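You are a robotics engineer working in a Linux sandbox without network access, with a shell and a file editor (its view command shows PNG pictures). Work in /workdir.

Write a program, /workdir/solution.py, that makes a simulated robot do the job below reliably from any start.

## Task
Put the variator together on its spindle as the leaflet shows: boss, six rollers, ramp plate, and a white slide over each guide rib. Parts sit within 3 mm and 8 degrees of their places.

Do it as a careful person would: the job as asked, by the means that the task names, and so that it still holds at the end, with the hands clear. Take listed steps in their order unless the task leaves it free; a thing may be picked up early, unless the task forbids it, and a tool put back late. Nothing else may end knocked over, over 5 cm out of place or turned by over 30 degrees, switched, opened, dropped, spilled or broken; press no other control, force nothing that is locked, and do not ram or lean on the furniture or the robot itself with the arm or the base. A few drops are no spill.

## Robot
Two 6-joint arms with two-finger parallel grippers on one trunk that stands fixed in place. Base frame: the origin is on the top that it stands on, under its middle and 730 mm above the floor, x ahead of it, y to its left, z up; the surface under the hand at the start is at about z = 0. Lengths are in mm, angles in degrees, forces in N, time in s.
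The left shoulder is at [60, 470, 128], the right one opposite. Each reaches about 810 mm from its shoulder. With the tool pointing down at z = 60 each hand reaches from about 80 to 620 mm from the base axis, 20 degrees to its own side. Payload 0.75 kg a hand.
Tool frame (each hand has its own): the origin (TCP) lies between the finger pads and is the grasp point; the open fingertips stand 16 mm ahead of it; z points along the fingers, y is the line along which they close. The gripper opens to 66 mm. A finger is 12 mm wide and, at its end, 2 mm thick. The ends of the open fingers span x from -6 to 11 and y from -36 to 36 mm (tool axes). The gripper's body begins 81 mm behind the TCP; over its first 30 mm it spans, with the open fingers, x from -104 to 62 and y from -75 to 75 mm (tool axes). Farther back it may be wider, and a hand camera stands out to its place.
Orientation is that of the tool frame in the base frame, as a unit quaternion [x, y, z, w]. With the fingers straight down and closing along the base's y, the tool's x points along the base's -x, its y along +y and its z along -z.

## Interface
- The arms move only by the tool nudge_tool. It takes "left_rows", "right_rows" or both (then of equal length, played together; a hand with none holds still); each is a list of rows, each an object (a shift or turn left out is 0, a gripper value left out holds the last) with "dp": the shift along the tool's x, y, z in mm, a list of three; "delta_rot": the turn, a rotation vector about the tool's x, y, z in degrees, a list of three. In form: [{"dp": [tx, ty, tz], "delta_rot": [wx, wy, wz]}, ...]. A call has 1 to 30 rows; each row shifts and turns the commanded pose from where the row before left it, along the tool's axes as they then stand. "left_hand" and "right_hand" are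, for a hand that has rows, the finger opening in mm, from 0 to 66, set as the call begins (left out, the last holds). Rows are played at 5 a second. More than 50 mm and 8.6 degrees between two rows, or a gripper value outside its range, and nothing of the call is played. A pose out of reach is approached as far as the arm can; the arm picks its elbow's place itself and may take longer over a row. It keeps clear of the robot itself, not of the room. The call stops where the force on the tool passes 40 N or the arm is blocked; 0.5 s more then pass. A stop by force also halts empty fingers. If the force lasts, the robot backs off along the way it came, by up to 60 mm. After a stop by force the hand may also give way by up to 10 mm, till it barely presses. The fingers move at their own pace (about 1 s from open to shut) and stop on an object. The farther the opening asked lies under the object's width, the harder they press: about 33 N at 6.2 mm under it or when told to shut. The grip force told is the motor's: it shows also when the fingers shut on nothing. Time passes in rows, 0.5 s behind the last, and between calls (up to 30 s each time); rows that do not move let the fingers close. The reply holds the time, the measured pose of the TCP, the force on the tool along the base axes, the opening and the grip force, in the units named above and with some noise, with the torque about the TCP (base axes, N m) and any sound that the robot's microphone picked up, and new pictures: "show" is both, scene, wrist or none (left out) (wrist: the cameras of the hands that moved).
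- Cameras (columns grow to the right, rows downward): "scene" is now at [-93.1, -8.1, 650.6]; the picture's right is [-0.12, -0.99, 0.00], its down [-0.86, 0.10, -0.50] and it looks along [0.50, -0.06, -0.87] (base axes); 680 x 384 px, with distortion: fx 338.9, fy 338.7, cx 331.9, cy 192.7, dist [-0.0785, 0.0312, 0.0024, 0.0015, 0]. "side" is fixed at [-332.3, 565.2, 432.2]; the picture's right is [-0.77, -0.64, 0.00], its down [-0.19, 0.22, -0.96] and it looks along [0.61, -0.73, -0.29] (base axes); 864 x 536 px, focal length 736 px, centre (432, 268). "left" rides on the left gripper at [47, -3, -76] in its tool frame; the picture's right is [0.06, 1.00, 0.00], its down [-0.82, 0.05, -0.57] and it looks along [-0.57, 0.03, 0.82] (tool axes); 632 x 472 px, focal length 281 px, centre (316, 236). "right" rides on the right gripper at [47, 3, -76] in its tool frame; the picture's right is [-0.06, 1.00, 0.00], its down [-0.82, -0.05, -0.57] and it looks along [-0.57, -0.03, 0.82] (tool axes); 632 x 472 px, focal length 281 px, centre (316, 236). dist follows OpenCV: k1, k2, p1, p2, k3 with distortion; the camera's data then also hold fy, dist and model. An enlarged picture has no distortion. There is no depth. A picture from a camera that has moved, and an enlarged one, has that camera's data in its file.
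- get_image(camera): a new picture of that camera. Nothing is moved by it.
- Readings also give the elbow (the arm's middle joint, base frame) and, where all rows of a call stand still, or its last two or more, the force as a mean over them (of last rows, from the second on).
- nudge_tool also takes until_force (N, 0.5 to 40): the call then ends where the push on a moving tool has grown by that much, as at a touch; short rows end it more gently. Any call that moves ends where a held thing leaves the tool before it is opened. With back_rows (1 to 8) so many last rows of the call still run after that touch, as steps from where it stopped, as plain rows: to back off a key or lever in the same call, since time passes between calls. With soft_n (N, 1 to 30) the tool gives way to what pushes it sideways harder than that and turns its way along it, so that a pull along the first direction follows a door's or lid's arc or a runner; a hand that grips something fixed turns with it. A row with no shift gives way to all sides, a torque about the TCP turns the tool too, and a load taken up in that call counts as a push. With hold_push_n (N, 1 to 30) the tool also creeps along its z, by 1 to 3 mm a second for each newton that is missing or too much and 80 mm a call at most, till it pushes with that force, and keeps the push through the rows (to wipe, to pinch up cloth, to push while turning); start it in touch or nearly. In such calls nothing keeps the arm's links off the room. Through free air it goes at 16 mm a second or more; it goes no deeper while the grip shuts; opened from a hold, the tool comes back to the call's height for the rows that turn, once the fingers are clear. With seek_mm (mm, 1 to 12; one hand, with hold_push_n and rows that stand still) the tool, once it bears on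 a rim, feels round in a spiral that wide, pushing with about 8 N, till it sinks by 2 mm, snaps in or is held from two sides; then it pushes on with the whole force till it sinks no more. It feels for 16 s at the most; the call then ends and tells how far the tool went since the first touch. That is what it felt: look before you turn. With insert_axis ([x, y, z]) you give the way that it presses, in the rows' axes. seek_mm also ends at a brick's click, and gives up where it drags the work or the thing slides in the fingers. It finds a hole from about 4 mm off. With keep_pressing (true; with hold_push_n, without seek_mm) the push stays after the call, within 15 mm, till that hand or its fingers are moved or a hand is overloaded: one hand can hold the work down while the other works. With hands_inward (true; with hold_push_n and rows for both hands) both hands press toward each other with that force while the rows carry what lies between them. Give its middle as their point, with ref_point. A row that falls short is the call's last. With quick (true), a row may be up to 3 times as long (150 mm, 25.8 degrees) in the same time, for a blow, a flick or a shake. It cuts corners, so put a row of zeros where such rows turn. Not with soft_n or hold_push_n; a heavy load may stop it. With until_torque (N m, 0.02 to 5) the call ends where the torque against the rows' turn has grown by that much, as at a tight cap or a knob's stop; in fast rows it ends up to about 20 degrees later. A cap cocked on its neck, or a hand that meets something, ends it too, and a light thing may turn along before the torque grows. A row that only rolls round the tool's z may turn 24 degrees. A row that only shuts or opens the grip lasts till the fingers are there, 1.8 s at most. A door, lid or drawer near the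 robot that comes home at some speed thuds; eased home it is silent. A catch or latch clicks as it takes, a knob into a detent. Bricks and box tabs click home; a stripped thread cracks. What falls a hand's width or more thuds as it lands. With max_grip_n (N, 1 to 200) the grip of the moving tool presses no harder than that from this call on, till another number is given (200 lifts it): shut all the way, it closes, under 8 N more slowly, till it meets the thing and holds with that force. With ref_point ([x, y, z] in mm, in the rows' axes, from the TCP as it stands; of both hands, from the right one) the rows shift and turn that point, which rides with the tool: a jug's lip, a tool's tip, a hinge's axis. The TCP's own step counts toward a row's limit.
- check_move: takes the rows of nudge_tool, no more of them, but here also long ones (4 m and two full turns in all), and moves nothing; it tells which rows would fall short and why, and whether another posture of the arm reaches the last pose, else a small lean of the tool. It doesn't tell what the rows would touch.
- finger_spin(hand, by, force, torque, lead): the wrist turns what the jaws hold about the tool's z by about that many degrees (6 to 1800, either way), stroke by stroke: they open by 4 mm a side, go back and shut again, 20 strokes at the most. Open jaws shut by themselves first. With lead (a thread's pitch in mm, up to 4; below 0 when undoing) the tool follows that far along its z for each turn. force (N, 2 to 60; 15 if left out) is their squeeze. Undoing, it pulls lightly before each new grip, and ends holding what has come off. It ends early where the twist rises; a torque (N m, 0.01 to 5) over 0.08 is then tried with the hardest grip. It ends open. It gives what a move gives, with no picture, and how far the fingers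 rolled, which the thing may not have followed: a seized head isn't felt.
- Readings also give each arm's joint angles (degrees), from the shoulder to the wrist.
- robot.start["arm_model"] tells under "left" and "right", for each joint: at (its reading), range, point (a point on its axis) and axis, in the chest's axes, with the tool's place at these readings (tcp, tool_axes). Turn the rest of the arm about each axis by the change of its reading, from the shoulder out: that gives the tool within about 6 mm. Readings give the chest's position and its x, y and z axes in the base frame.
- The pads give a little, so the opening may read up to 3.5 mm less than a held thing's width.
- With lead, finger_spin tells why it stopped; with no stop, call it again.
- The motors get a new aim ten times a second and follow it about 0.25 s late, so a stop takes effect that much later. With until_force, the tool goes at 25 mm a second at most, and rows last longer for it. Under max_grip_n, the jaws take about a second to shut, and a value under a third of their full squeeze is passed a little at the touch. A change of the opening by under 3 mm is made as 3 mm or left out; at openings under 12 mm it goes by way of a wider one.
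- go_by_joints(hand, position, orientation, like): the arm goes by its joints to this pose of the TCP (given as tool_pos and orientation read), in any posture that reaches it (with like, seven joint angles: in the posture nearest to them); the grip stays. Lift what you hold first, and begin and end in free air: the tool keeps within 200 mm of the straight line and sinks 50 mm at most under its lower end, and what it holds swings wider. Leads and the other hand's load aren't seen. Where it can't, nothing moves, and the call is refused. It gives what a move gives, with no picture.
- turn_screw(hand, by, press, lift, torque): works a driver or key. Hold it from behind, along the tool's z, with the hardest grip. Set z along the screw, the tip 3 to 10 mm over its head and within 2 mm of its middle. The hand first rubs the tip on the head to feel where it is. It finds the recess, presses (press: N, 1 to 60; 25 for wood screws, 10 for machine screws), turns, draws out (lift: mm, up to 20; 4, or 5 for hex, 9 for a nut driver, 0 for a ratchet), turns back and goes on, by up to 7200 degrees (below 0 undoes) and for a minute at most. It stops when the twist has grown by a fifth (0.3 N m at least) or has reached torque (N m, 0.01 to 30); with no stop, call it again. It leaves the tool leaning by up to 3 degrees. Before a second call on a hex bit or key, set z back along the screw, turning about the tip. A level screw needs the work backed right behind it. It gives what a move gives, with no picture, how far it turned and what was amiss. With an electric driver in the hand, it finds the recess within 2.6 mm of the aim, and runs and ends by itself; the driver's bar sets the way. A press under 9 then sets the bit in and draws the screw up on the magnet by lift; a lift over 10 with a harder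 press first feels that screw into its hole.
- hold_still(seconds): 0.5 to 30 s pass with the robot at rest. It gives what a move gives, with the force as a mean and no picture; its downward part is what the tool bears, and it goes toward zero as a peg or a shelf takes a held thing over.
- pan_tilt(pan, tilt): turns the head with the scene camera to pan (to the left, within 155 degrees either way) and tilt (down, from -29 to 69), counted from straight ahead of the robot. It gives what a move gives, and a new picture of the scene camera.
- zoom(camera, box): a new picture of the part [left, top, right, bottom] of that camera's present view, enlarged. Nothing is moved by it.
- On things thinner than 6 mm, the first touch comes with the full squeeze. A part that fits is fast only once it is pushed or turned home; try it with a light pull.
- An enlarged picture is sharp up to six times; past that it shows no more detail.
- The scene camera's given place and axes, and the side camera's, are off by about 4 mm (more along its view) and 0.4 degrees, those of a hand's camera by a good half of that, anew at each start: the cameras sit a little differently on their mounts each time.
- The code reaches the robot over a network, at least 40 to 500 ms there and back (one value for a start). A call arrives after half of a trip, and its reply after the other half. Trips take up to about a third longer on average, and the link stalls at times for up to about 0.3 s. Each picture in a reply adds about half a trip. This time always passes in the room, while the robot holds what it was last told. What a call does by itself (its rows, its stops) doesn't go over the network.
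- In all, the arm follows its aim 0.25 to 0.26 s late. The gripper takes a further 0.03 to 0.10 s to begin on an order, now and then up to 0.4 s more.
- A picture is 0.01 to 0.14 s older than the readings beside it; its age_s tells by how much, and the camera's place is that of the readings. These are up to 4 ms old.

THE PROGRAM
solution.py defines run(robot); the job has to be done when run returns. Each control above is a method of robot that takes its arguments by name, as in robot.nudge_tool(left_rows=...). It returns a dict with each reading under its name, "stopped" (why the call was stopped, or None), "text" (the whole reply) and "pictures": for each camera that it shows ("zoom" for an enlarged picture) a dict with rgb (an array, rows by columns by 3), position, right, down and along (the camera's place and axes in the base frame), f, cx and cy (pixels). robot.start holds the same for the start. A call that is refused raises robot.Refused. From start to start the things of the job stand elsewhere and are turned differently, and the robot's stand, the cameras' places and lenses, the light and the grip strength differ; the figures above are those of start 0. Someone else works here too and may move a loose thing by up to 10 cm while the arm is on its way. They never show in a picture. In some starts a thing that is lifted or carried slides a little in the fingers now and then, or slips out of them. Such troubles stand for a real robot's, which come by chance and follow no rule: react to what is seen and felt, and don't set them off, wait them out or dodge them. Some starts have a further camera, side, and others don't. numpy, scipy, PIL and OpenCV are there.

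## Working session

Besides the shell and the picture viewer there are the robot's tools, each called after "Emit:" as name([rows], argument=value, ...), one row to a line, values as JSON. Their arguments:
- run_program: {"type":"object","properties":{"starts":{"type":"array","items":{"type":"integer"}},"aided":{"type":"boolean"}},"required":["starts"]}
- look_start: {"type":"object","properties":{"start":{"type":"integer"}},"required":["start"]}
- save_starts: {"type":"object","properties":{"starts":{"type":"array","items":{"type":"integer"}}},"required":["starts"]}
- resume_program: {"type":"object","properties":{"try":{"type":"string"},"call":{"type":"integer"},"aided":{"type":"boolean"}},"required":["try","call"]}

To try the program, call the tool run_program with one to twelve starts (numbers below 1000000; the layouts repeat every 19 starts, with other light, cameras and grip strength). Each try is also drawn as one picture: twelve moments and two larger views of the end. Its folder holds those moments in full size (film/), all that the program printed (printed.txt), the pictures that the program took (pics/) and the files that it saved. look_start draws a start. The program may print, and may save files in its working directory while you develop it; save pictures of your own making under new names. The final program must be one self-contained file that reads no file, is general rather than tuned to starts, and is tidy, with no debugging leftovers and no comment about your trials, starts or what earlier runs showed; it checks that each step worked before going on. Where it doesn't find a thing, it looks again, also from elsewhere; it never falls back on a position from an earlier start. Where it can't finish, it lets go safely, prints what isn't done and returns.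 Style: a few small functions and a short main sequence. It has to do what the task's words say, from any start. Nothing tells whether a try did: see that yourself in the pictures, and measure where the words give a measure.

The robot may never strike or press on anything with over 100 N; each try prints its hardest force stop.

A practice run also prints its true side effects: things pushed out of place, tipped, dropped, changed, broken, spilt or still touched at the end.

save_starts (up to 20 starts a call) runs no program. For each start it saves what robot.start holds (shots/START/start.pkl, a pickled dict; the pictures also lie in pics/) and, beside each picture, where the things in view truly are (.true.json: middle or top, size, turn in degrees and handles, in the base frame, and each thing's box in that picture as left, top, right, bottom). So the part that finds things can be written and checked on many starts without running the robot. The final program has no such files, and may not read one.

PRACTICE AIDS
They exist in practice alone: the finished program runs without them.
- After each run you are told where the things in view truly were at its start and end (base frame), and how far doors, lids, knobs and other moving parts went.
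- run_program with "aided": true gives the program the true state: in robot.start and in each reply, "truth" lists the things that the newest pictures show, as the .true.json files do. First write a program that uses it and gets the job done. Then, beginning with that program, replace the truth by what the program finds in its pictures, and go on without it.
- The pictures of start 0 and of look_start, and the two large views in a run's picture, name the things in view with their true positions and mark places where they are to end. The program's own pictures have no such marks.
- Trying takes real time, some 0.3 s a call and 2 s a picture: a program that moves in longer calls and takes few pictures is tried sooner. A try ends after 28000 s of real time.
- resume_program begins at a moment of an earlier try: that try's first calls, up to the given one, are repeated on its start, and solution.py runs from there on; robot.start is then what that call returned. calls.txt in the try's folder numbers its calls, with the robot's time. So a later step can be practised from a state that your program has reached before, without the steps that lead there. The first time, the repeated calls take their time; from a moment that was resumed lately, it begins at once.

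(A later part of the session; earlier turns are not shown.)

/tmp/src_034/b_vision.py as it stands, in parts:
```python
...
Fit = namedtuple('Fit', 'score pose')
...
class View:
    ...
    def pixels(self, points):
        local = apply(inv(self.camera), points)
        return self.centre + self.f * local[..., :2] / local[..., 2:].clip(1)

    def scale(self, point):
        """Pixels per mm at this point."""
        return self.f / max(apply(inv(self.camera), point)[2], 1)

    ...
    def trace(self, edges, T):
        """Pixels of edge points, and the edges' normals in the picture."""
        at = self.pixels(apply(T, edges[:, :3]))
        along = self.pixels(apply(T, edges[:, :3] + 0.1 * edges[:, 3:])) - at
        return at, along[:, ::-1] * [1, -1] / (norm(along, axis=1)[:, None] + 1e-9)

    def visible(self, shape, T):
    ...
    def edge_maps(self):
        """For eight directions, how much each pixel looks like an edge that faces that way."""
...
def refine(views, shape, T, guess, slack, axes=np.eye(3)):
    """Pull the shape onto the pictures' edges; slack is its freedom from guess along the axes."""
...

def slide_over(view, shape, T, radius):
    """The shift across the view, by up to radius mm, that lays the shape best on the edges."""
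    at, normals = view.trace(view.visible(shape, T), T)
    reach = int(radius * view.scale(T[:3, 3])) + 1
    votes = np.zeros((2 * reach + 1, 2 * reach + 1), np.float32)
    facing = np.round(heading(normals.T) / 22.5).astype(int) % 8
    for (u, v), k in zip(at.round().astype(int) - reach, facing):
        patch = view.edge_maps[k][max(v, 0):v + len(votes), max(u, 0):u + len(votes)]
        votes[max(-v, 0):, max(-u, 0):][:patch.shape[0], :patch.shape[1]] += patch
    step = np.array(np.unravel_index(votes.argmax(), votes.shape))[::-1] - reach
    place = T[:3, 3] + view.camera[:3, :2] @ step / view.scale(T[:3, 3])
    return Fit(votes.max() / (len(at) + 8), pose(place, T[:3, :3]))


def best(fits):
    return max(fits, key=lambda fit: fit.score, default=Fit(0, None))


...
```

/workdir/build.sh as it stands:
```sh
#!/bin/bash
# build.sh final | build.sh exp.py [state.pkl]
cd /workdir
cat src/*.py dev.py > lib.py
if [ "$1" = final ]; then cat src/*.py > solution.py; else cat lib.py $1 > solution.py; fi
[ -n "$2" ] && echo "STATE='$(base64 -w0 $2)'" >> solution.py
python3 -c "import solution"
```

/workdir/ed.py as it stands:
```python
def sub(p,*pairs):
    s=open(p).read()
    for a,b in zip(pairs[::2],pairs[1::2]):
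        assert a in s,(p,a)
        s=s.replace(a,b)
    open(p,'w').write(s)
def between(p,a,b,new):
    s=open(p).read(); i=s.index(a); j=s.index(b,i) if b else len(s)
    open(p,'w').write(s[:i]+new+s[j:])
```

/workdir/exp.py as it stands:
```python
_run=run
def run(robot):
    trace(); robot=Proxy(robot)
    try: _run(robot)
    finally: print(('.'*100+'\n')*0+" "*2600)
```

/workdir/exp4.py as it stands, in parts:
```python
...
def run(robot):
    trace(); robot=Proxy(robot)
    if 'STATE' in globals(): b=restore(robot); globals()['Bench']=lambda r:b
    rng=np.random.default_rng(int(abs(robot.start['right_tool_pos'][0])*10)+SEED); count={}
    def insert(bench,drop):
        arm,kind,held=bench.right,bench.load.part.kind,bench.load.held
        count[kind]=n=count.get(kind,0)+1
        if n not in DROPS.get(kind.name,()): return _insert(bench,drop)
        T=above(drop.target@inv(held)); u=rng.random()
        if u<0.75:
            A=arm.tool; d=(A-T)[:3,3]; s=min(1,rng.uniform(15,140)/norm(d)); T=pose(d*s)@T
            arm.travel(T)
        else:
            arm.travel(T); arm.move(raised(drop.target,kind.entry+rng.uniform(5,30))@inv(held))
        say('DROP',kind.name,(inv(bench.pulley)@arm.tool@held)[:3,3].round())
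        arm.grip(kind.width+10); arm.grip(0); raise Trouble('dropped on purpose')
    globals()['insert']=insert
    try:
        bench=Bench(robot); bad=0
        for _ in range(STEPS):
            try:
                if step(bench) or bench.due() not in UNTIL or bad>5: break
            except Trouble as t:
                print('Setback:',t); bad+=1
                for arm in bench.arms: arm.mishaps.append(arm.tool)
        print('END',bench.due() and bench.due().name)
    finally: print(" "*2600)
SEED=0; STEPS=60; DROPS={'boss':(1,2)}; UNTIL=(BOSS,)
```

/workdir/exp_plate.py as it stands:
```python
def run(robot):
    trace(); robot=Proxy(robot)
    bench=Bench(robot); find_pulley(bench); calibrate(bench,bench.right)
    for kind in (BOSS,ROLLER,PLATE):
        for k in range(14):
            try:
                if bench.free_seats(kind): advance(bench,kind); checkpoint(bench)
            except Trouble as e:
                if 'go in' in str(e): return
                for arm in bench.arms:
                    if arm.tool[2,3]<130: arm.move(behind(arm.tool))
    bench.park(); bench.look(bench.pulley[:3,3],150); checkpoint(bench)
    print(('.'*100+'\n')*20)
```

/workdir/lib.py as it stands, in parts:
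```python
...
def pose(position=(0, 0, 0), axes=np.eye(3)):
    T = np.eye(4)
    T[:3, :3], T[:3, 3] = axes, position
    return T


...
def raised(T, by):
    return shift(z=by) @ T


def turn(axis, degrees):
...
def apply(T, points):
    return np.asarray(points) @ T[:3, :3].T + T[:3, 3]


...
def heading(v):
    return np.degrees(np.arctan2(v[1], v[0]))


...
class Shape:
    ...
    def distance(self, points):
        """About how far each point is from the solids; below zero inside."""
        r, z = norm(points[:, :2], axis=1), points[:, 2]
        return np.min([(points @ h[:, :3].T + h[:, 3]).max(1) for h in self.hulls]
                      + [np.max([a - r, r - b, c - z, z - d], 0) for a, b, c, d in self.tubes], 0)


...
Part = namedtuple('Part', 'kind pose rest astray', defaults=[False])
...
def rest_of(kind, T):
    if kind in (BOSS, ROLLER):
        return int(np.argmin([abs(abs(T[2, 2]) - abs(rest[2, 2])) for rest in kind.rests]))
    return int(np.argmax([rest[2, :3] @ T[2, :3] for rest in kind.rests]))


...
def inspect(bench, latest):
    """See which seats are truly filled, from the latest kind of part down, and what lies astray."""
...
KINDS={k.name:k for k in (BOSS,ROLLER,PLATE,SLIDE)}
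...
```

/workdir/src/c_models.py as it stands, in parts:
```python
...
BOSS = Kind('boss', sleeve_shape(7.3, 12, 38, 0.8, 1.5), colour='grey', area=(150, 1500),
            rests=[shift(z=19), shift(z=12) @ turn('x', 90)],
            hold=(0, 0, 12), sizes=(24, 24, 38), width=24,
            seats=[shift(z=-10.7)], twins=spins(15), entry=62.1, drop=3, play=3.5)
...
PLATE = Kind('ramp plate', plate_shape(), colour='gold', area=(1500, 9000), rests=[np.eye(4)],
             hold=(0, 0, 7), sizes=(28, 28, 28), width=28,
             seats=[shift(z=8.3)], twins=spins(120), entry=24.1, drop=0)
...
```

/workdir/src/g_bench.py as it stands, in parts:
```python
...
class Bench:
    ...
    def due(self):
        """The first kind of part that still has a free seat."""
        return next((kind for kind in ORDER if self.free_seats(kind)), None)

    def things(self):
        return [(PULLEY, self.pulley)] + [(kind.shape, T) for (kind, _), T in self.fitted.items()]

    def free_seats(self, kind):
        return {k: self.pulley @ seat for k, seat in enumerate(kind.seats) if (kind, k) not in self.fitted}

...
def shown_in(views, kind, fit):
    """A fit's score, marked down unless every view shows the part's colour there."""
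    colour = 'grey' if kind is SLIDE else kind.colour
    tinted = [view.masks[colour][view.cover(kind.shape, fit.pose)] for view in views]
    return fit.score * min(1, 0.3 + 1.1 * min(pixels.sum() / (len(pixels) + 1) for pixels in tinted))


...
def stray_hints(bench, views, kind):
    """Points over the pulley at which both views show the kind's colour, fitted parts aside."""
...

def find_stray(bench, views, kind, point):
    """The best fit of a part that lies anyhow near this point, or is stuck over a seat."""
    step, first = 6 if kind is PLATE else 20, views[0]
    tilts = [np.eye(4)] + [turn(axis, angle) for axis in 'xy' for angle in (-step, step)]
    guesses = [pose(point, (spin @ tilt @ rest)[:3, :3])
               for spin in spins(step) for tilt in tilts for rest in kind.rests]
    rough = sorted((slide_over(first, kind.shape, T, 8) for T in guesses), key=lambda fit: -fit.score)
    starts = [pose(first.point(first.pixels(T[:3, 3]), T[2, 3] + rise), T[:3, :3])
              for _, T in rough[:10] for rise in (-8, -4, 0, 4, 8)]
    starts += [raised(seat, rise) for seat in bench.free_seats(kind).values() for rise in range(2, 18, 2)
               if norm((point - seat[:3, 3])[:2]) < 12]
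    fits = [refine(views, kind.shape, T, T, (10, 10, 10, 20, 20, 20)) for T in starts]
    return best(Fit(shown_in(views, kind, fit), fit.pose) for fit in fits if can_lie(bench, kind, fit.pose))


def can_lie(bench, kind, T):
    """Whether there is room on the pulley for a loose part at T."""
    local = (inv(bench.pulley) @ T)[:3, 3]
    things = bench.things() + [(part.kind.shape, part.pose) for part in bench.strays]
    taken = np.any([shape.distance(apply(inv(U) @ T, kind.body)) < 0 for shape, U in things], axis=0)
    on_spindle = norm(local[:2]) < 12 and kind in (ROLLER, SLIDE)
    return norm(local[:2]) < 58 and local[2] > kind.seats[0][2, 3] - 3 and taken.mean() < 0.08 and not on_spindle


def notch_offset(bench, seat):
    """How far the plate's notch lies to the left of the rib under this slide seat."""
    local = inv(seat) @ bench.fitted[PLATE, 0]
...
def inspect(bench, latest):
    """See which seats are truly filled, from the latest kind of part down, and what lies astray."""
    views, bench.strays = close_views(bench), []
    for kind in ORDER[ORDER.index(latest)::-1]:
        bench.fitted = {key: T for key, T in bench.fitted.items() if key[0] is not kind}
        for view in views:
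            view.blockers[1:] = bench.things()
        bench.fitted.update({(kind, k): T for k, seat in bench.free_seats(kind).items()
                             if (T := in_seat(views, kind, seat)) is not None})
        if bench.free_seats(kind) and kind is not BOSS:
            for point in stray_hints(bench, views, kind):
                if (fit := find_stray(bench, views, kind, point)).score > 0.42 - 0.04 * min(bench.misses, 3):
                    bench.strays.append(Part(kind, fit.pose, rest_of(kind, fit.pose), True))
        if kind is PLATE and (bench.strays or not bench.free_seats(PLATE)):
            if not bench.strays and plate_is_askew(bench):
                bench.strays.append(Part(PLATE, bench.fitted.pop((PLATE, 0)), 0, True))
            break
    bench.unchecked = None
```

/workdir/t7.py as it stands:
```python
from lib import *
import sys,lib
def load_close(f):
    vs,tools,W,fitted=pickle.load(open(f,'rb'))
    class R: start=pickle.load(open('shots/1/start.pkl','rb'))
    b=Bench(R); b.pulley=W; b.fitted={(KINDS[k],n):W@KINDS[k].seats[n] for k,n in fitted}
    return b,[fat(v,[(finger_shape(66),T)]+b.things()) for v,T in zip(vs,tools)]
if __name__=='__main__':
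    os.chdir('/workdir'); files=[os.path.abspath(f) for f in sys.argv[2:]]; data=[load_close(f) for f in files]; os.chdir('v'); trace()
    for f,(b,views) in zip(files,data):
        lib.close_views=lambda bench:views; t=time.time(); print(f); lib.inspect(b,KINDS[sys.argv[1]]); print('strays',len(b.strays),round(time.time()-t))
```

View /workdir/v/a.png

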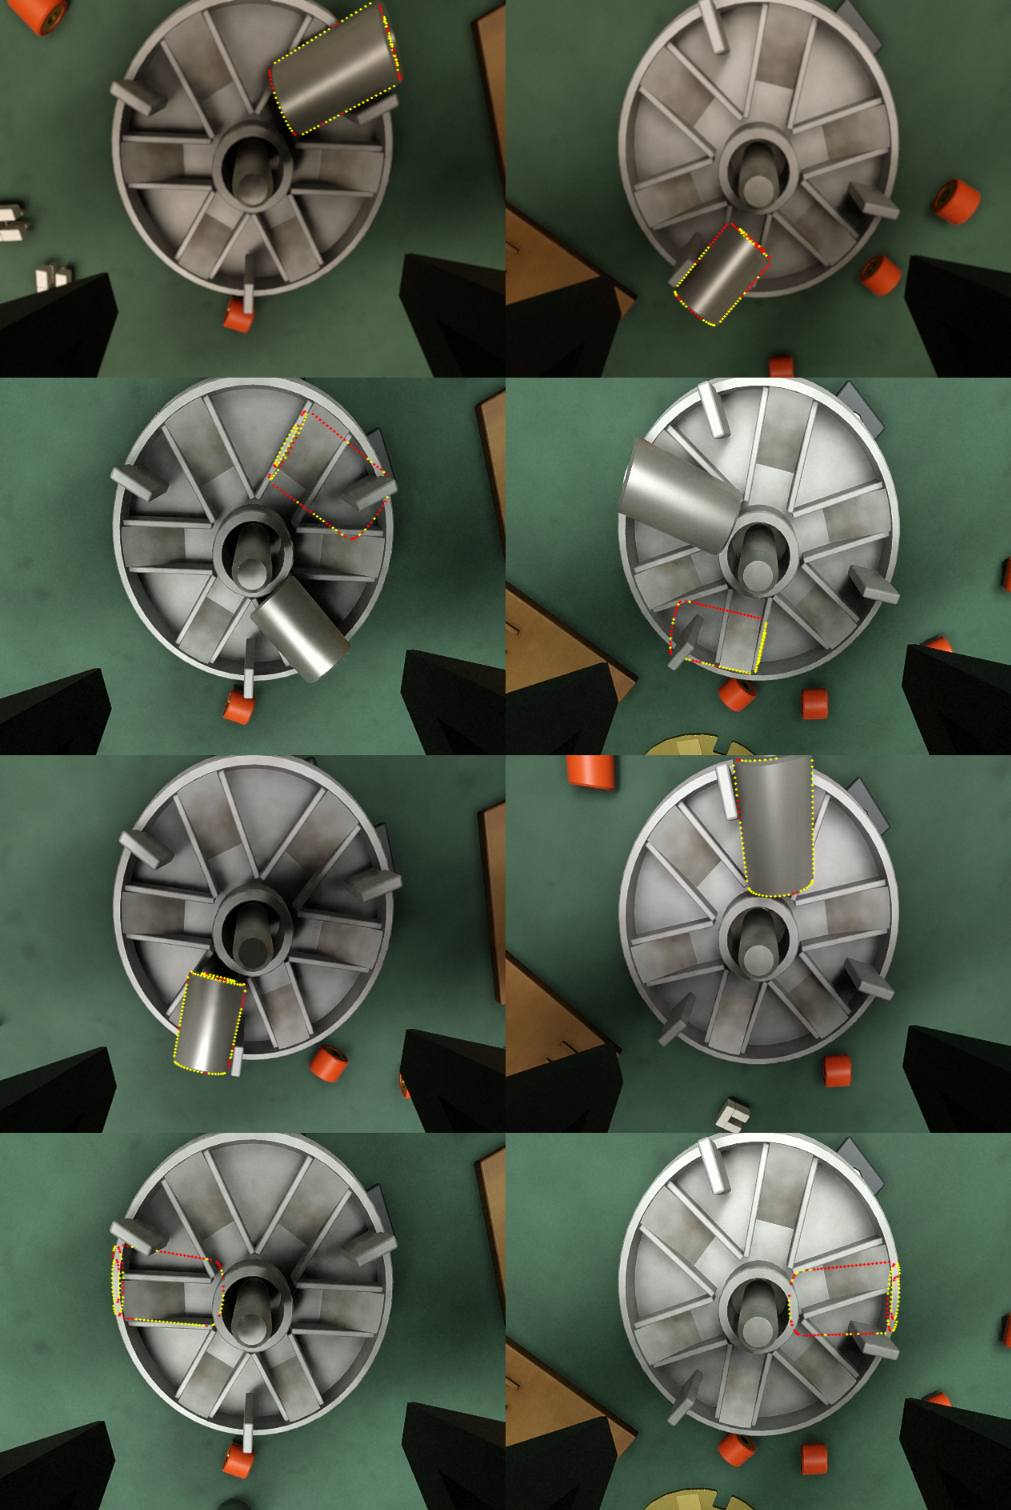

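```bash
cd /workdir && cp -r src src_042 && grep -H "stray .*#" runs/037*/printed.txt runs/039_start3/printed.txt runs/04[2]*/printed.txt | cut -c1-170 | head -50; ls runs/037*/close* | tr '\n' ' '
```

```text
runs/037_start13/printed.txt: 362.2   stray roller [328. -99.  47.] 0.56 [329.9 -98.   49.6] [-0.49 -0.87  0.06] # [33, 34]
runs/037_start13/printed.txt: 624.9   stray slide [372. -99.  71.] 0.62 [373.5 -98.3  67.4] [-0.99 -0.14  0.  ] # [57, 58]
runs/037_start13/printed.txt: 624.9   stray slide [303. -51.  69.] 0.38 [303.7 -53.   59. ] [-0.51 -0.86  0.  ] # [59, 60]
runs/037_start13/printed.txt: 624.9   stray slide [343. -72.  85.] 0.33 [345.9 -70.2  89. ] [-0.63  0.71  0.31] # [61, 62]
runs/037_start13/printed.txt: 624.9   stray slide [ 384. -106.   61.] 0.26 [ 381.8 -100.4   60.3] [0.99 0.13 0.02] # [63, 64]
runs/037_start13/printed.txt: 692.6   stray slide [344. -74.  85.] 0.30 [344.5 -70.   87.4] [-0.78  0.55  0.29] # [67, 68]
runs/037_start13/printed.txt: 692.6   stray slide [306. -52.  73.] 0.39 [303.8 -53.   59.3] [-0.53 -0.85 -0.  ] # [69, 70]
runs/037_start13/printed.txt: 692.6   stray slide [386. -50.  69.] 0.29 [384.3 -54.5  60.1] [-0.4   0.89  0.21] # [71, 72]
runs/037_start13/printed.txt: 692.6   stray slide [ 344. -122.   69.] 0.33 [ 341.2 -117.3   60.8] [ 0.99  0.   -0.15] # [73, 74]
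runs/037_start13/printed.txt: 823.4   stray slide [320. -80.  67.] 0.49 [319.  -77.6  68.7] [-0.93  0.15  0.33] # [82, 83]
runs/037_start13/printed.txt: 823.4   stray slide [306. -52.  73.] 0.39 [303.6 -52.9  58.6] [-0.52 -0.86 -0.  ] # [84, 85]
runs/037_start13/printed.txt: 823.4   stray slide [344. -74.  85.] 0.31 [344.2 -74.3  93.9] [-0.82  0.47  0.33] # [86, 87]
runs/037_start13/printed.txt: 823.4   stray slide [386. -50.  69.] 0.29 [380.8 -48.8  62.2] [-0.56  0.83  0.04] # [88, 89]
runs/037_start13/printed.txt: 889.7   stray slide [299. -48.  61.] 0.36 [306.  -54.4  65.1] [-0.51 -0.86  0.02] # [92, 93]
runs/037_start13/printed.txt: 889.7   stray slide [311. -53.  83.] 0.31 [304.9 -53.5  71.8] [-0.51 -0.86  0.04] # [94, 95]
runs/037_start13/printed.txt: 889.7   stray slide [344. -74.  85.] 0.32 [346.  -70.3  89.6] [-0.65  0.71  0.27] # [96, 97]
runs/037_start13/printed.txt: 889.7   stray slide [386. -50.  69.] 0.30 [384.2 -54.4  59.6] [-0.41  0.89  0.21] # [98, 99]
runs/037_start13/printed.txt:1047.5   stray slide [344. -74.  85.] 0.33 [346.1 -70.4  89.1] [-0.65  0.7   0.29] # [106, 107]
runs/037_start13/printed.txt:1047.5   stray slide [303. -51.  67.] 0.38 [305.1 -53.9  63.8] [-0.51 -0.86  0.02] # [108, 109]
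runs/037_start13/printed.txt:1047.5   stray slide [316. -53.  85.] 0.28 [306.4 -54.2  77.3] [-0.52 -0.85  0.04] # [110, 111]
runs/037_start13/printed.txt:1125.3   stray slide [344. -74.  85.] 0.33 [346.  -70.4  89.1] [-0.65  0.71  0.28] # [114, 115]
runs/037_start13/printed.txt:1125.3   stray slide [303. -51.  67.] 0.41 [303.5 -53.   58.8] [-0.51 -0.86  0.02] # [116, 117]
runs/037_start13/printed.txt:1125.3   stray slide [316. -53.  85.] 0.30 [306.6 -54.2  75.8] [-0.52 -0.86  0.05] # [118, 119]
runs/037_start13/printed.txt:1125.3   stray slide [319. -30.  61.] 0.17 [318.2 -29.3  58.8] [-0.51  0.75  0.41] # [120, 121]
runs/037_start13/printed.txt:1201.0   stray slide [344. -74.  85.] 0.33 [346.  -70.4  89. ] [-0.66  0.69  0.29] # [124, 125]
runs/037_start13/printed.txt:1201.0   stray slide [305. -50.  69.] 0.41 [303.7 -53.1  59. ] [-0.52 -0.85  0.01] # [126, 127]
runs/037_start13/printed.txt:1267.4   stray slide [303. -51.  69.] 0.40 [303.5 -53.1  58.8] [-0.5  -0.86  0.02] # [130, 131]
runs/037_start13/printed.txt:1267.4   stray slide [344. -74.  85.] 0.30 [344.9 -71.7  89.5] [-0.78  0.55  0.31] # [132, 133]
runs/037_start13/printed.txt:1267.4   stray slide [316. -53.  85.] 0.29 [306.9 -54.5  75.8] [-0.51 -0.86  0.04] # [134, 135]
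runs/037_start13/printed.txt:1267.4   stray slide [319. -30.  61.] 0.17 [318.2 -29.2  58.9] [-0.51  0.76  0.41] # [136, 137]
runs/037_start13/printed.txt:1347.2   stray slide [344. -74.  85.] 0.32 [346.  -70.4  89.2] [-0.66  0.7   0.28] # [140, 141]
runs/037_start13/printed.txt:1347.2   stray slide [306. -52.  73.] 0.38 [303.6 -53.1  58.4] [-0.51 -0.86  0.01] # [142, 143]
runs/037_start13/printed.txt:1422.6   stray slide [344. -74.  85.] 0.32 [346.1 -70.4  89.2] [-0.66  0.7   0.29] # [146, 147]
runs/037_start13/printed.txt:1422.6   stray slide [303. -51.  67.] 0.40 [303.4 -52.9  58.4] [-0.51 -0.86  0.01] # [148, 149]
runs/037_start13/printed.txt:1422.6   stray slide [316. -53.  85.] 0.30 [306.2 -54.   76.5] [-0.51 -0.86  0.05] # [150, 151]
runs/037_start13/printed.txt:1422.6   stray slide [319. -30.  61.] 0.17 [318.2 -29.3  58.9] [-0.51  0.76  0.41] # [152, 153]
runs/037_start13/printed.txt:1504.3   stray slide [344. -74.  85.] 0.33 [346.3 -71.   91.2] [-0.62  0.72  0.29] # [156, 157]
runs/037_start13/printed.txt:1504.3   stray slide [303. -51.  67.] 0.43 [303.4 -53.   58.7] [-0.5  -0.87  0.02] # [158, 159]
runs/037_start13/printed.txt:1504.3   stray slide [316. -53.  85.] 0.31 [306.2 -54.   76.4] [-0.51 -0.86  0.05] # [160, 161]
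runs/037_start13/printed.txt:1504.3   stray slide [319. -30.  61.] 0.17 [318.1 -29.3  58.6] [-0.51  0.76  0.41] # [162, 163]
runs/037_start13/printed.txt:1550.8   stray slide [344. -74.  83.] 0.33 [346.1 -70.7  88. ] [-0.66  0.7   0.28] # [166, 167]
runs/037_start13/printed.txt:1550.8   stray slide [306. -52.  73.] 0.38 [303.9 -53.2  58.4] [-0.52 -0.85  0.  ] # [168, 169]
runs/037_start13/printed.txt:1550.8   stray slide [317. -31.  61.] 0.17 [318.5 -28.7  58.1] [-0.46  0.78  0.41] # [170, 171]
runs/037_start13/printed.txt:1550.8   stray slide [336. -23.  61.] 0.15 [343.1 -22.3  60.6] [-0.08  0.93  0.37] # [172, 173]
runs/037_start13/printed.txt:1632.0   stray slide [306. -52.  73.] 0.44 [304.1 -53.2  59.5] [-0.52 -0.85  0.01] # [176, 177]
runs/037_start13/printed.txt:1632.0   stray slide [343. -72.  85.] 0.31 [345.2 -69.9  85.9] [-0.66  0.7   0.28] # [178, 179]
runs/037_start13/printed.txt:1632.0   stray slide [317. -31.  61.] 0.15 [324.2 -26.   58.4] [-0.37  0.84  0.4 ] # [180, 181]
runs/037_start13/printed.txt:1632.0   stray slide [318. -45.  83.] 0.30 [312.7 -50.   71.9] [-0.56 -0.83  0.02] # [182, 183]
runs/037_start13/printed.txt:1682.9   stray slide [299. -48.  61.] 0.30 [300.  -54.9  63.3] [ 0.84 -0.34 -0.42] # [186, 187]
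runs/037_start13/printed.txt:1682.9   stray slide [311. -53.  85.] 0.33 [308.1 -49.8  75.3] [ 0.48  0.88 -0.02] # [188, 189]
runs/037_start13/close_1031.pkl runs/037_start13/close_1068.pkl runs/037_start13/close_1109.pkl runs/037_start13/close_1150.pkl runs/037_start13/close_1192.pkl runs/037_start13/close_1231.pkl runs/037_start13/close_1266.pkl runs/037_start13/close_128.pkl runs/037_start13/close_1308.pkl runs/037_start13/close_1351.pkl runs/037_start13/close_1389.pkl runs/037_start13/close_1428.pkl runs/037_start13/close_1467.pkl runs/037_start13/close_1510.pkl runs/037_start13/close_1551.pkl runs/037_start13/close_1589.pkl runs/037_start13/close_1626.pkl runs/037_start13/close_1665.pkl runs/037_start13/close_1704.pkl runs/037_start13/close_1744.pkl runs/037_start13/close_176.pkl runs/037_start13/close_1783.pkl runs/037_start13/close_1822.pkl runs/037_start13/close_1863.pkl runs/037_start13/close_1902.pkl runs/037_start13/close_1940.pkl runs/037_start13/close_1980.pkl runs/037_start13/close_2019.pkl runs/037_start13/close_248.pkl runs/037_start13/close_276.pkl runs/037_start13/close_305.pkl runs/037_start13/close_341.pkl runs/037_start13/close_366.pkl runs/037_start13/close_399.pkl runs/037_start13/close_421.pkl runs/037_start13/close_452.pkl runs/037_start13/close_525.pkl runs/037_start13/close_553.pkl runs/037_start13/close_59.pkl runs/037_start13/close_640.pkl runs/037_start13/close_681.pkl runs/037_start13/close_720.pkl runs/037_start13/close_760.pkl runs/037_start13/close_799.pkl runs/037_start13/close_81.pkl runs/037_start13/close_841.pkl runs/037_start13/close_882.pkl runs/037_start13/close_900.pkl runs/037_start13/close_940.pkl runs/037_start13/close_958.pkl runs/037_start13/close_993.pkl 
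```

```bash
cd /workdir && cat > t14.py <<'E'
from t7 import *
CASES=[('boss','046_start2/close_67'),('boss','046_start4/close_142'),('boss','046_start5/close_68'),('boss','046_start4/close_94'),('roller','037_start13/close_248'),('slide','037_start13/close_421'),('slide','037_start13/close_452'),('slide','037_start13/close_525'),('slide','037_start13/close_553'),('slide','037_start13/close_640')]
def one(c):
    k,f=c; b,views=load_close(f'runs/{f}.pkl'); lib.close_views=lambda bench:views; b.misses=1; out=[]; fs=lib.find_stray
    def w(*a):
        r=fs(*a); out.append(r); return r
    lib.find_stray=w; t=time.time(); lib.inspect(b,KINDS[k]); lib.find_stray=fs
    out=sorted([r for r in out if r.pose is not None],key=lambda r:-r.score)
    return f'{k} {f} {time.time()-t:.0f}s strays {len(b.strays)}: '+' | '.join(f'{r.score:.2f} {(r.pose-b.pulley)[:3,3].round()} {r.pose[:3,2].round(1)}' for r in out[:3])
if __name__=='__main__':
    from multiprocessing import Pool
    for l in Pool(4).map(one,CASES): print(l)
E
nproc; ./build.sh exp.py; python3 t14.py
```

```text
2
boss 046_start2/close_67 0s strays 0: 
boss 046_start4/close_142 0s strays 0: 
boss 046_start5/close_68 0s strays 0: 
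boss 046_start4/close_94 0s strays 0: 
roller 037_start13/close_248 4s strays 1: 0.56 [-14. -24.   0.] [-0.5 -0.9  0.1]
slide 037_start13/close_421 38s strays 1: 0.62 [ 30. -25.  18.] [-1.  -0.1  0. ] | 0.26 [-36.  18.  19.] [-0.5 -0.9  0. ] | 0.17 [ 37. -24.  21.] [1.  0.2 0. ]
slide 037_start13/close_452 40s strays 0: 0.32 [-38.  20.  26.] [-0.5 -0.8  0. ] | 0.26 [38. 24. 22.] [-0.5  0.9  0.1] | 0.23 [  5. -43.  20.] [-0.9 -0.   0.3]
slide 037_start13/close_525 39s strays 1: 0.49 [-25.  -4.  19.] [-0.9  0.1  0.3] | 0.33 [-38.  20.  19.] [-0.5 -0.9  0. ] | 0.26 [-12.  -5.  32.] [ 0.9 -0.1 -0.4]
slide 037_start13/close_553 37s strays 0: 0.31 [-39.  20.  22.] [-0.5 -0.9  0. ] | 0.26 [34. 22. 20.] [-0.6  0.8  0.1] | 0.22 [-42.  17.  19.] [ 0.9 -0.4  0.2]
slide 037_start13/close_640 15s strays 0: 0.28 [-38.  19.  28.] [-0.5 -0.9  0. ] | 0.28 [-35.  18.  24.] [-0.5 -0.9  0. ]
```

```bash
cd /workdir && python3 - <<'E'
from ed import *
between('src/b_vision.py','def slide_over','def best(',
'''def edge_votes(view, shape, T, radius):
    """How well the shape lies on the picture's edges, for each shift in pixels up to radius mm."""
    at, normals = view.trace(view.visible(shape, T), T)
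    reach = int(radius * view.scale(T[:3, 3])) + 1
    votes = np.zeros((2 * reach + 1, 2 * reach + 1), np.float32)
    facing = np.round(heading(normals.T) / 22.5).astype(int) % 8
    for (u, v), k in zip(at.round().astype(int) - reach, facing):
        patch = view.edge_maps[k][max(v, 0):v + len(votes), max(u, 0):u + len(votes)]
        votes[max(-v, 0):, max(-u, 0):][:patch.shape[0], :patch.shape[1]] += patch
    return votes.T / (len(at) + 8)


def slide_over(view, shape, T, radius):
    """The shift across the view, by up to radius mm, that lays the shape best on the edges."""
    votes = edge_votes(view, shape, T, radius)
    step = np.array(np.unravel_index(votes.argmax(), votes.shape)) - len(votes) // 2
    return Fit(votes.max(), pose(view.camera[:3, :2] @ step / view.scale(T[:3, 3])) @ T)


def shift_onto(views, shape, T, radius):
    """The shift in space, by up to radius mm, that lays the shape best on the edges of all views."""
    steps, total = np.indices((2 * radius + 1,) * 3).reshape(3, -1).T - radius, 1
    for view in views:
        votes = edge_votes(view, shape, T, 1.5 * radius)
        at = view.pixels(T[:3, 3] + steps) - view.pixels(T[:3, 3]) + len(votes) // 2
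        total = total * votes[tuple(at.round().astype(int).clip(0, len(votes) - 1).T)]
    return Fit(total.max(), pose(steps[total.argmax()]) @ T)


''')
between('src/g_bench.py','def find_stray','def can_lie',
'''def find_stray(bench, views, kind, point):
    """The best fit of a part that lies anyhow near this point, or is stuck over a seat."""
    step = 6 if kind is PLATE else 20
    tilts = [np.eye(4)] + [turn(axis, angle) for axis in 'xy' for angle in (-step, step)]
    guesses = [pose(point, (spin @ tilt @ rest)[:3, :3])
               for spin in spins(step) for tilt in tilts for rest in kind.rests]
    rough = sorted((shift_onto(views, kind.shape, T, 9) for T in guesses), key=lambda fit: -fit.score)
    starts = [fit.pose for fit in rough[:20]]
    starts += [raised(seat, rise) for seat in bench.free_seats(kind).values() for rise in range(2, 18, 2)
               if norm((point - seat[:3, 3])[:2]) < 12]
    fits = [refine(views, kind.shape, T, T, (10, 10, 10, 20, 20, 20)) for T in starts]
    return best(Fit(shown_in(views, kind, fit), fit.pose) for fit in fits if can_lie(bench, kind, fit.pose))


def strays_in(bench, views, kind):
    """The parts of this kind that lie loose on the pulley; a boss, grey on grey, is sought all round."""
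    if kind is BOSS:
        points = [apply(bench.pulley @ T, (37, 0, 11)) for T in spins(24) if bench.misses]
    else:
        points = stray_hints(bench, views, kind)
    least, fits = 0.5 if kind is BOSS else 0.42, [find_stray(bench, views, kind, point) for point in points]
    return [Part(kind, T, rest_of(kind, T), True) for score, T in sorted(fits, key=lambda fit: -fit.score)
            if score > least - 0.04 * min(bench.misses, 3)]


''')
sub('src/g_bench.py',"""        if bench.free_seats(kind) and kind is not BOSS:
            for point in stray_hints(bench, views, kind):
                if (fit := find_stray(bench, views, kind, point)).score > 0.42 - 0.04 * min(bench.misses, 3):
                    bench.strays.append(Part(kind, fit.pose, rest_of(kind, fit.pose), True))
""","""        if bench.free_seats(kind):
            bench.strays += strays_in(bench, views, kind)
""")
E
./build.sh exp.py; sed -i 's/Pool(4)/Pool(2)/' t14.py; python3 t14.py
```

```text
boss 046_start2/close_67 25s strays 1: 0.51 [ 15. -40.  10.] [ 0.  -0.9  0.3] | 0.35 [22. 26.  2.] [0.5 0.7 0.4] | 0.35 [17. 26.  0.] [0.6 0.8 0.1]
boss 046_start4/close_142 24s strays 2: 0.67 [-34.  -5.   8.] [-0.9 -0.3  0.3] | 0.67 [-34.  -5.   8.] [-0.9 -0.3  0.3] | 0.40 [22. 26.  2.] [0.6 0.7 0.4]
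boss 046_start5/close_68 24s strays 2: 0.67 [-24.  30.   9.] [ 0.8 -0.6 -0.2] | 0.60 [-24.  30.  10.] [-0.8  0.5  0.3] | 0.36 [-13.  30.  13.] [-0.6 -0.8  0. ]
boss 046_start4/close_94 23s strays 0: 0.38 [17. 27.  2.] [-0.6 -0.8 -0.2] | 0.37 [-8. 37.  3.] [ 0.9  0.5 -0. ] | 0.37 [ 10. -36.   3.] [0.9 0.5 0.1]
roller 037_start13/close_248 2s strays 1: 0.61 [-14. -25.  -0.] [-0.5 -0.9 -0. ]
slide 037_start13/close_421 23s strays 2: 0.62 [ 30. -25.  18.] [-1.  -0.1  0. ] | 0.61 [ 30. -25.  18.] [-1.  -0.1  0. ] | 0.32 [-43.  25.  11.] [-0.8  0.4  0.4]
slide 037_start13/close_452 24s strays 0: 0.32 [-38.  20.  26.] [-0.5 -0.8  0. ] | 0.23 [35. 22. 26.] [-0.5  0.9  0.1] | 0.22 [ -0. -41.  19.] [-0.1 -0.1  1. ]
slide 037_start13/close_525 24s strays 1: 0.56 [-24.  -4.  18.] [-0.2 -1.  -0. ] | 0.33 [-38.  20.  19.] [-0.5 -0.9  0. ] | 0.23 [35. 22. 27.] [-0.5  0.9  0.1]
slide 037_start13/close_553 24s strays 1: 0.38 [-43.  25.  11.] [-0.8  0.4  0.4] | 0.33 [-40.  21.  20.] [-0.5 -0.9  0. ] | 0.24 [35. 22. 27.] [-0.5  0.9  0.1]
slide 037_start13/close_640 18s strays 0: 0.34 [-43.  25.  10.] [-0.8  0.5  0.4] | 0.31 [-38.  19.  25.] [-0.5 -0.9  0. ]
```

```bash
cd /workdir && python3 - <<'E'
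from ed import *
sub('src/g_bench.py',"least - 0.04 * min","least - 0.03 * min",
"""    things = bench.things() + [(part.kind.shape, part.pose) for part in bench.strays]
    taken = np.any([shape.distance(apply(inv(U) @ T, kind.body)) < 0 for shape, U in things], axis=0)
""","""    taken = np.any([shape.distance(apply(inv(U) @ T, kind.body)) < 0 for shape, U in bench.things()], axis=0)
""")
sub('exp4.py',"if step(bench) or bench.due() not in UNTIL or bad>5: break","if bad>BAD or bench.due() not in UNTIL and not bench.unchecked or step(bench): break","SEED=0;","BAD=6; SEED=0;")
E
./build.sh exp4.py
```

```text
(no output)
```

Emit:
run_program(starts=[2,4,5])

```text
start 2: the program crashed; ended at 0 s after 0 calls; force stops 0; side effects: none; picture: runs/047_start2/film.png
truly, at the start (base frame, mm): variator boss middle [374.0, -209.0, 19.0], turned 41.0 degrees; ramp plate middle [174.0, -210.0, 7.0], turned -173.0 degrees; roller weight middle [264.0, -23.0, 9.0], turned 132.0 degrees; roller weight middle [232.0, 56.0, 9.0], turned 81.0 degrees; roller weight middle [428.0, -70.0, 9.0], turned 94.0 degrees; roller weight middle [432.0, -153.0, 9.0], turned 136.0 degrees; roller weight middle [425.0, -20.0, 9.0], turned -75.0 degrees; roller weight middle [390.0, -281.0, 9.0], turned 129.0 degrees; plate slide middle [439.0, 28.0, 8.0], turned -155.0 degrees; plate slide middle [367.0, 57.0, 8.0], turned -116.0 degrees; plate slide middle [330.0, 58.0, 8.0], turned -40.0 degrees; new float middle [272.0, 135.0, 11.0], turned -90.0 degrees; roller holder middle [292.0, -245.0, 5.0], turned -90.0 degrees; cracked float middle [427.0, 230.0, 11.0], turned -90.0 degrees; leaflet middle [614.0, -214.0, 133.0], turned -89.0 degrees; bowl nut middle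 [327.0, 365.0, 7.0], turned -90.0 degrees
truly, at the end (base frame, mm): variator boss middle [374.0, -209.0, 19.0], turned 41.0 degrees; ramp plate middle [174.0, -210.0, 7.0], turned -173.0 degrees; roller weight middle [264.0, -23.0, 9.0], turned 132.0 degrees; roller weight middle [232.0, 56.0, 9.0], turned 81.0 degrees; roller weight middle [428.0, -70.0, 9.0], turned 94.0 degrees; roller weight middle [432.0, -153.0, 9.0], turned 136.0 degrees; roller weight middle [425.0, -20.0, 9.0], turned -75.0 degrees; roller weight middle [390.0, -281.0, 9.0], turned 129.0 degrees; plate slide middle [439.0, 28.0, 8.0], turned -155.0 degrees; plate slide middle [367.0, 57.0, 8.0], turned -116.0 degrees; plate slide middle [330.0, 58.0, 8.0], turned -40.0 degrees; new float middle [272.0, 135.0, 11.0], turned -90.0 degrees; roller holder middle [292.0, -245.0, 5.0], turned -90.0 degrees; cracked float middle [427.0, 230.0, 11.0], turned -90.0 degrees; leaflet middle [614.0, -214.0, 133.0], turned -89.0 degrees; bowl nut middle [327.0, 365.0, 7.0], turned -90.0 degrees
                                                                                                                                                                                                                                                                                                                                                                                                                                                                                                                                                                                                                                                                                                                                                                                                                                                                                                                                                                                                                                                                                                                                                                                                                                                                                                                                                                   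                                                                                                                                                            
Traceback (most recent call last):
  File "solution.py", line 1559, in run
    if bad>BAD or bench.due() not in UNTIL and not bench.unchecked or step(bench): break
                  ~~~~~~~~~^^
  File "solution.py", line 983, in due
    return next((kind for kind in ORDER if self.free_seats(kind)), None)
  File "solution.py", line 983, in <genexpr>
    return next((kind for kind in ORDER if self.free_seats(kind)), None)
                                           ~~~~~~~~~~~~~~~^^^^^^
  File "solution.py", line 989, in free_seats
    return {k: self.pulley @ seat for k, seat in enumerate(kind.seats) if (kind, k) not in self.fitted}
               ~~~~~~~~~~~~^~~~~~
ValueError: matmul: Input operand 0 does not have enough dimensions (has 0, gufunc core with signature (n?,k),(k,m?)->(n?,m?) requires 1)

start 4: the program crashed; ended at 0 s after 0 calls; force stops 0; side effects: none; picture: runs/047_start4/film.png
truly, at the start (base frame, mm): variator boss middle [226.0, 56.0, 19.0], turned 77.0 degrees; ramp plate middle [419.0, -219.0, 7.0], turned -9.0 degrees; roller weight middle [261.0, -20.0, 9.0], turned -49.0 degrees; roller weight middle [445.0, 6.0, 9.0], turned 50.0 degrees; roller weight middle [422.0, -115.0, 9.0], turned 135.0 degrees; roller weight middle [383.0, -140.0, 9.0], turned 178.0 degrees; roller weight middle [450.0, -49.0, 9.0], turned -17.0 degrees; roller weight middle [162.0, -374.0, 9.0], turned -105.0 degrees; plate slide middle [159.0, -52.0, 8.0], turned -19.0 degrees; plate slide middle [154.0, -116.0, 8.0], turned -130.0 degrees; plate slide middle [377.0, 143.0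, 8.0], turned 7.0 degrees; new float middle [272.0, 135.0, 11.0], turned -90.0 degrees; roller holder middle [292.0, -245.0, 5.0], turned -90.0 degrees; cracked float middle [427.0, 230.0, 11.0], turned -90.0 degrees; bowl nut middle [327.0, 365.0, 7.0], turned -90.0 degrees; leaflet middle [619.0, -245.0, 133.0], turned -90.0 degrees
truly, at the end (base frame, mm): variator boss middle [226.0, 56.0, 19.0], turned 77.0 degrees; ramp plate middle [419.0, -219.0, 7.0], turned -9.0 degrees; roller weight middle [261.0, -20.0, 9.0], turned -49.0 degrees; roller weight middle [445.0, 6.0, 9.0], turned 50.0 degrees; roller weight middle [422.0, -115.0, 9.0], turned 135.0 degrees; roller weight middle [383.0, -140.0, 9.0], turned 178.0 degrees; roller weight middle [450.0, -49.0, 9.0], turned -17.0 degrees; roller weight middle [162.0, -374.0, 9.0], turned -105.0 degrees; plate slide middle [159.0, -52.0, 8.0], turned -19.0 degrees; plate slide middle [154.0, -116.0, 8.0], turned -130.0 degrees; plate slide middle [377.0, 143.0, 8.0], turned 7.0 degrees; new float middle [272.0, 135.0, 11.0], turned -90.0 degrees; roller holder middle [292.0, -245.0, 5.0], turned -90.0 degrees; cracked float middle [427.0, 230.0, 11.0], turned -90.0 degrees; bowl nut middle [327.0, 365.0, 7.0], turned -90.0 degrees; leaflet middle [619.0, -245.0, 133.0], turned -90.0 degrees
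                                                                                                                                                                                                                                                                                                                                                                                                                                                                                                                                                                                                                                                                                                                                                                                                                                                                                                                                                                                                                                                                                                                                                                                                                                                                                                                                                                                                                                                                                                                               
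Traceback (most recent call last):
  File "solution.py", line 1559, in run
    if bad>BAD or bench.due() not in UNTIL and not bench.unchecked or step(bench): break
                  ~~~~~~~~~^^
  File "solution.py", line 983, in due
    return next((kind for kind in ORDER if self.free_seats(kind)), None)
  File "solution.py", line 983, in <genexpr>
    return next((kind for kind in ORDER if self.free_seats(kind)), None)
                                           ~~~~~~~~~~~~~~~^^^^^^
  File "solution.py", line 989, in free_seats
    return {k: self.pulley @ seat for k, seat in enumerate(kind.seats) if (kind, k) not in self.fitted}
               ~~~~~~~~~~~~^~~~~~
ValueError: matmul: Input operand 0 does not have enough dimensions (has 0, gufunc core with signature (n?,k),(k,m?)->(n?,m?) requires 1)

start 5: the program crashed; ended at 0 s after 0 calls; force stops 0; side effects: none; picture: runs/047_start5/film.png
truly, at the start (base frame, mm): variator boss middle [243.0, 24.0, 19.0], turned 25.0 degrees; ramp plate middle [373.0, -273.0, 7.0], turned -10.0 degrees; roller weight middle [170.0, -125.0, 9.0], turned 168.0 degrees; roller weight middle [175.0, -338.0, 9.0], turned -138.0 degrees; roller weight middle [259.0, -290.0, 17.0], turned 96.0 degrees; roller weight middle [320.0, -337.0, 9.0], turned 150.0 degrees; roller weight middle [200.0, -81.0, 9.0], turned 41.0 degrees; roller weight middle [376.0, -90.0, 9.0], turned -37.0 degrees; plate slide middle [165.0, -186.0, 8.0], turned -137.0 degrees; plate slide middle [293.0, 89.0, 8.0], turned 99.0 degrees; plate slide middle [359.0, -155.0, 8.0], turned 18.0 degrees; float bowl middle [232.0, 430.0, 22.0], turned -90.0 degrees; rocker carrier middle [345.0, 532.0, 21.0], turned -90.0 degrees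; roller holder middle [242.0, -245.0, 5.0], turned -90.0 degrees; bowl nut middle [277.0, 365.0, 7.0], turned -90.0 degrees; scrap tray middle [362.0, 370.0, 12.0], turned -90.0 degrees
truly, at the end (base frame, mm): variator boss middle [243.0, 24.0, 19.0], turned 25.0 degrees; ramp plate middle [373.0, -273.0, 7.0], turned -10.0 degrees; roller weight middle [170.0, -125.0, 9.0], turned 168.0 degrees; roller weight middle [175.0, -338.0, 9.0], turned -138.0 degrees; roller weight middle [259.0, -290.0, 17.0], turned 96.0 degrees; roller weight middle [320.0, -337.0, 9.0], turned 150.0 degrees; roller weight middle [200.0, -81.0, 9.0], turned 41.0 degrees; roller weight middle [376.0, -90.0, 9.0], turned -37.0 degrees; plate slide middle [165.0, -186.0, 8.0], turned -137.0 degrees; plate slide middle [293.0, 89.0, 8.0], turned 99.0 degrees; plate slide middle [359.0, -155.0, 8.0], turned 18.0 degrees; float bowl middle [232.0, 430.0, 22.0], turned -90.0 degrees; rocker carrier middle [345.0, 532.0, 21.0], turned -90.0 degrees; roller holder middle [242.0, -245.0, 5.0], turned -90.0 degrees; bowl nut middle [277.0, 365.0, 7.0], turned -90.0 degrees; scrap tray middle [362.0, 370.0, 12.0], turned -90.0 degrees
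                                                                                                                                                                                                                                                                                                                                                                                                                                                                                                                                                                                                                                                                                                                                                                                                                                                                                                                                                                                                                                                                                                                                                                                                                                                                                                                                                                                                                                                                                                                               
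Traceback (most recent call last):
  File "solution.py", line 1559, in run
    if bad>BAD or bench.due() not in UNTIL and not bench.unchecked or step(bench): break
                  ~~~~~~~~~^^
  File "solution.py", line 983, in due
    return next((kind for kind in ORDER if self.free_seats(kind)), None)
  File "solution.py", line 983, in <genexpr>
    return next((kind for kind in ORDER if self.free_seats(kind)), None)
                                           ~~~~~~~~~~~~~~~^^^^^^
  File "solution.py", line 989, in free_seats
    return {k: self.pulley @ seat for k, seat in enumerate(kind.seats) if (kind, k) not in self.fitted}
               ~~~~~~~~~~~~^~~~~~
ValueError: matmul: Input operand 0 does not have enough dimensions (has 0, gufunc core with signature (n?,k),(k,m?)->(n?,m?) requires 1)
```

```bash
cd /workdir; for d in runs/047*; do echo "== $d"; grep -E "Setback|Not fitted|Traceback|Error|DROP|PLAN|END" $d/printed.txt | cut -c1-150 | head -22; done
```

```text
== runs/047_start2
Traceback (most recent call last):
ValueError: matmul: Input operand 0 does not have enough dimensions (has 0, gufunc core with signature (n?,k),(k,m?)->(n?,m?) requires 1)
== runs/047_start4
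Traceback (most recent call last):
ValueError: matmul: Input operand 0 does not have enough dimensions (has 0, gufunc core with signature (n?,k),(k,m?)->(n?,m?) requires 1)
== runs/047_start5
Traceback (most recent call last):
ValueError: matmul: Input operand 0 does not have enough dimensions (has 0, gufunc core with signature (n?,k),(k,m?)->(n?,m?) requires 1)
```

```bash
cd /workdir && python3 - <<'E'
from ed import *
sub('exp4.py',"if bad>BAD or bench.due() not in UNTIL and not bench.unchecked or step(bench): break","if bad>BAD or step(bench) or bench.due() not in UNTIL: break")
E
./build.sh exp4.py
```

```text
(no output)
```

Emit:
run_program(starts=[5])

```text
start 5: the program ran to its end; ended at 387 s after 213 calls; force stops 0; side effects: none; picture: runs/048_start5/film.png
truly, at the start (base frame, mm): variator boss middle [243.0, 24.0, 19.0], turned 25.0 degrees; ramp plate middle [373.0, -273.0, 7.0], turned -10.0 degrees; roller weight middle [170.0, -125.0, 9.0], turned 168.0 degrees; roller weight middle [175.0, -338.0, 9.0], turned -138.0 degrees; roller weight middle [259.0, -290.0, 17.0], turned 96.0 degrees; roller weight middle [320.0, -337.0, 9.0], turned 150.0 degrees; roller weight middle [200.0, -81.0, 9.0], turned 41.0 degrees; roller weight middle [376.0, -90.0, 9.0], turned -37.0 degrees; plate slide middle [165.0, -186.0, 8.0], turned -137.0 degrees; plate slide middle [293.0, 89.0, 8.0], turned 99.0 degrees; plate slide middle [359.0, -155.0, 8.0], turned 18.0 degrees; float bowl middle [232.0, 430.0, 22.0], turned -90.0 degrees; rocker carrier middle [345.0, 532.0, 21.0], turned -90.0 degrees; roller holder middle [242.0, -245.0, 5.0], turned -90.0 degrees; bowl nut middle [277.0, 365.0, 7.0], turned -90.0 degrees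; scrap tray middle [362.0, 370.0, 12.0], turned -90.0 degrees
truly, at the end (base frame, mm): variator boss middle [287.0, -70.0, 39.0], turned 99.0 degrees; ramp plate middle [373.0, -273.0, 7.0], turned -10.0 degrees; roller weight middle [170.0, -125.0, 9.0], turned 168.0 degrees; roller weight middle [175.0, -338.0, 9.0], turned -138.0 degrees; roller weight middle [259.0, -290.0, 17.0], turned 96.0 degrees; roller weight middle [320.0, -337.0, 9.0], turned 150.0 degrees; roller weight middle [200.0, -81.0, 9.0], turned 41.0 degrees; roller weight middle [376.0, -90.0, 9.0], turned -37.0 degrees; plate slide middle [165.0, -186.0, 8.0], turned -137.0 degrees; plate slide middle [293.0, 89.0, 8.0], turned 99.0 degrees; plate slide middle [359.0, -155.0, 8.0], turned 18.0 degrees; roller holder middle [242.0, -245.0, 5.0], turned -90.0 degrees; new float middle [222.0, 135.0, 11.0], turned -90.0 degrees; float bowl middle [232.0, 430.0, 22.0], turned -90.0 degrees; bowl nut middle [277.0, 365.0, 7.0], turned -90.0 degrees; jet baffle middle [217.0, 360.0, 5.0], turned -90.0 degrees
```

```bash
cd /workdir; for d in runs/048*; do echo "== $d"; grep -E "Setback|Not fitted|Traceback|Error|DROP|PLAN|END" $d/printed.txt | cut -c1-150 | head -22; done
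```

```text
== runs/048_start5
  74.6 PLAN boss [236.  22.  19.] rest 0  right yaw -150 lean 0 w 24 cost 1.1 -> seat 0 [280. -72.  39.] lean 0 cost 6.7
 109.8 DROP boss [ 1. 33. 62.]
Setback: dropped on purpose
Setback: no boss is seen that can be taken
 218.5 PLAN boss [264. -43.  63.] rest 0 ASTRAY right yaw 165 lean 0 w 24 cost 1.0 -> seat None [125. -40.  19.] lean 0 cost 0.9
 298.3 PLAN boss [126. -41.  19.] rest 0  right yaw 75 lean 0 w 24 cost 0.9 -> seat 0 [280. -72.  39.] lean 0 cost 6.7
 317.9 DROP boss [-71.  63.  61.]
Setback: dropped on purpose
 338.2 PLAN boss [187. -54.  19.] rest 0  right yaw 150 lean 0 w 24 cost 1.0 -> seat 0 [280. -72.  39.] lean 0 cost 6.7
END roller
```

```bash
cd /workdir && sed -i "s/^BAD=6.*/BAD=9; SEED=0; STEPS=45; DROPS={'boss':(1,),'ramp plate':(1,2)}; UNTIL=(BOSS,ROLLER,PLATE)/" exp4.py && tail -1 exp4.py && ./build.sh exp4.py
```

```text
BAD=9; SEED=0; STEPS=45; DROPS={'boss':(1,),'ramp plate':(1,2)}; UNTIL=(BOSS,ROLLER,PLATE)
```

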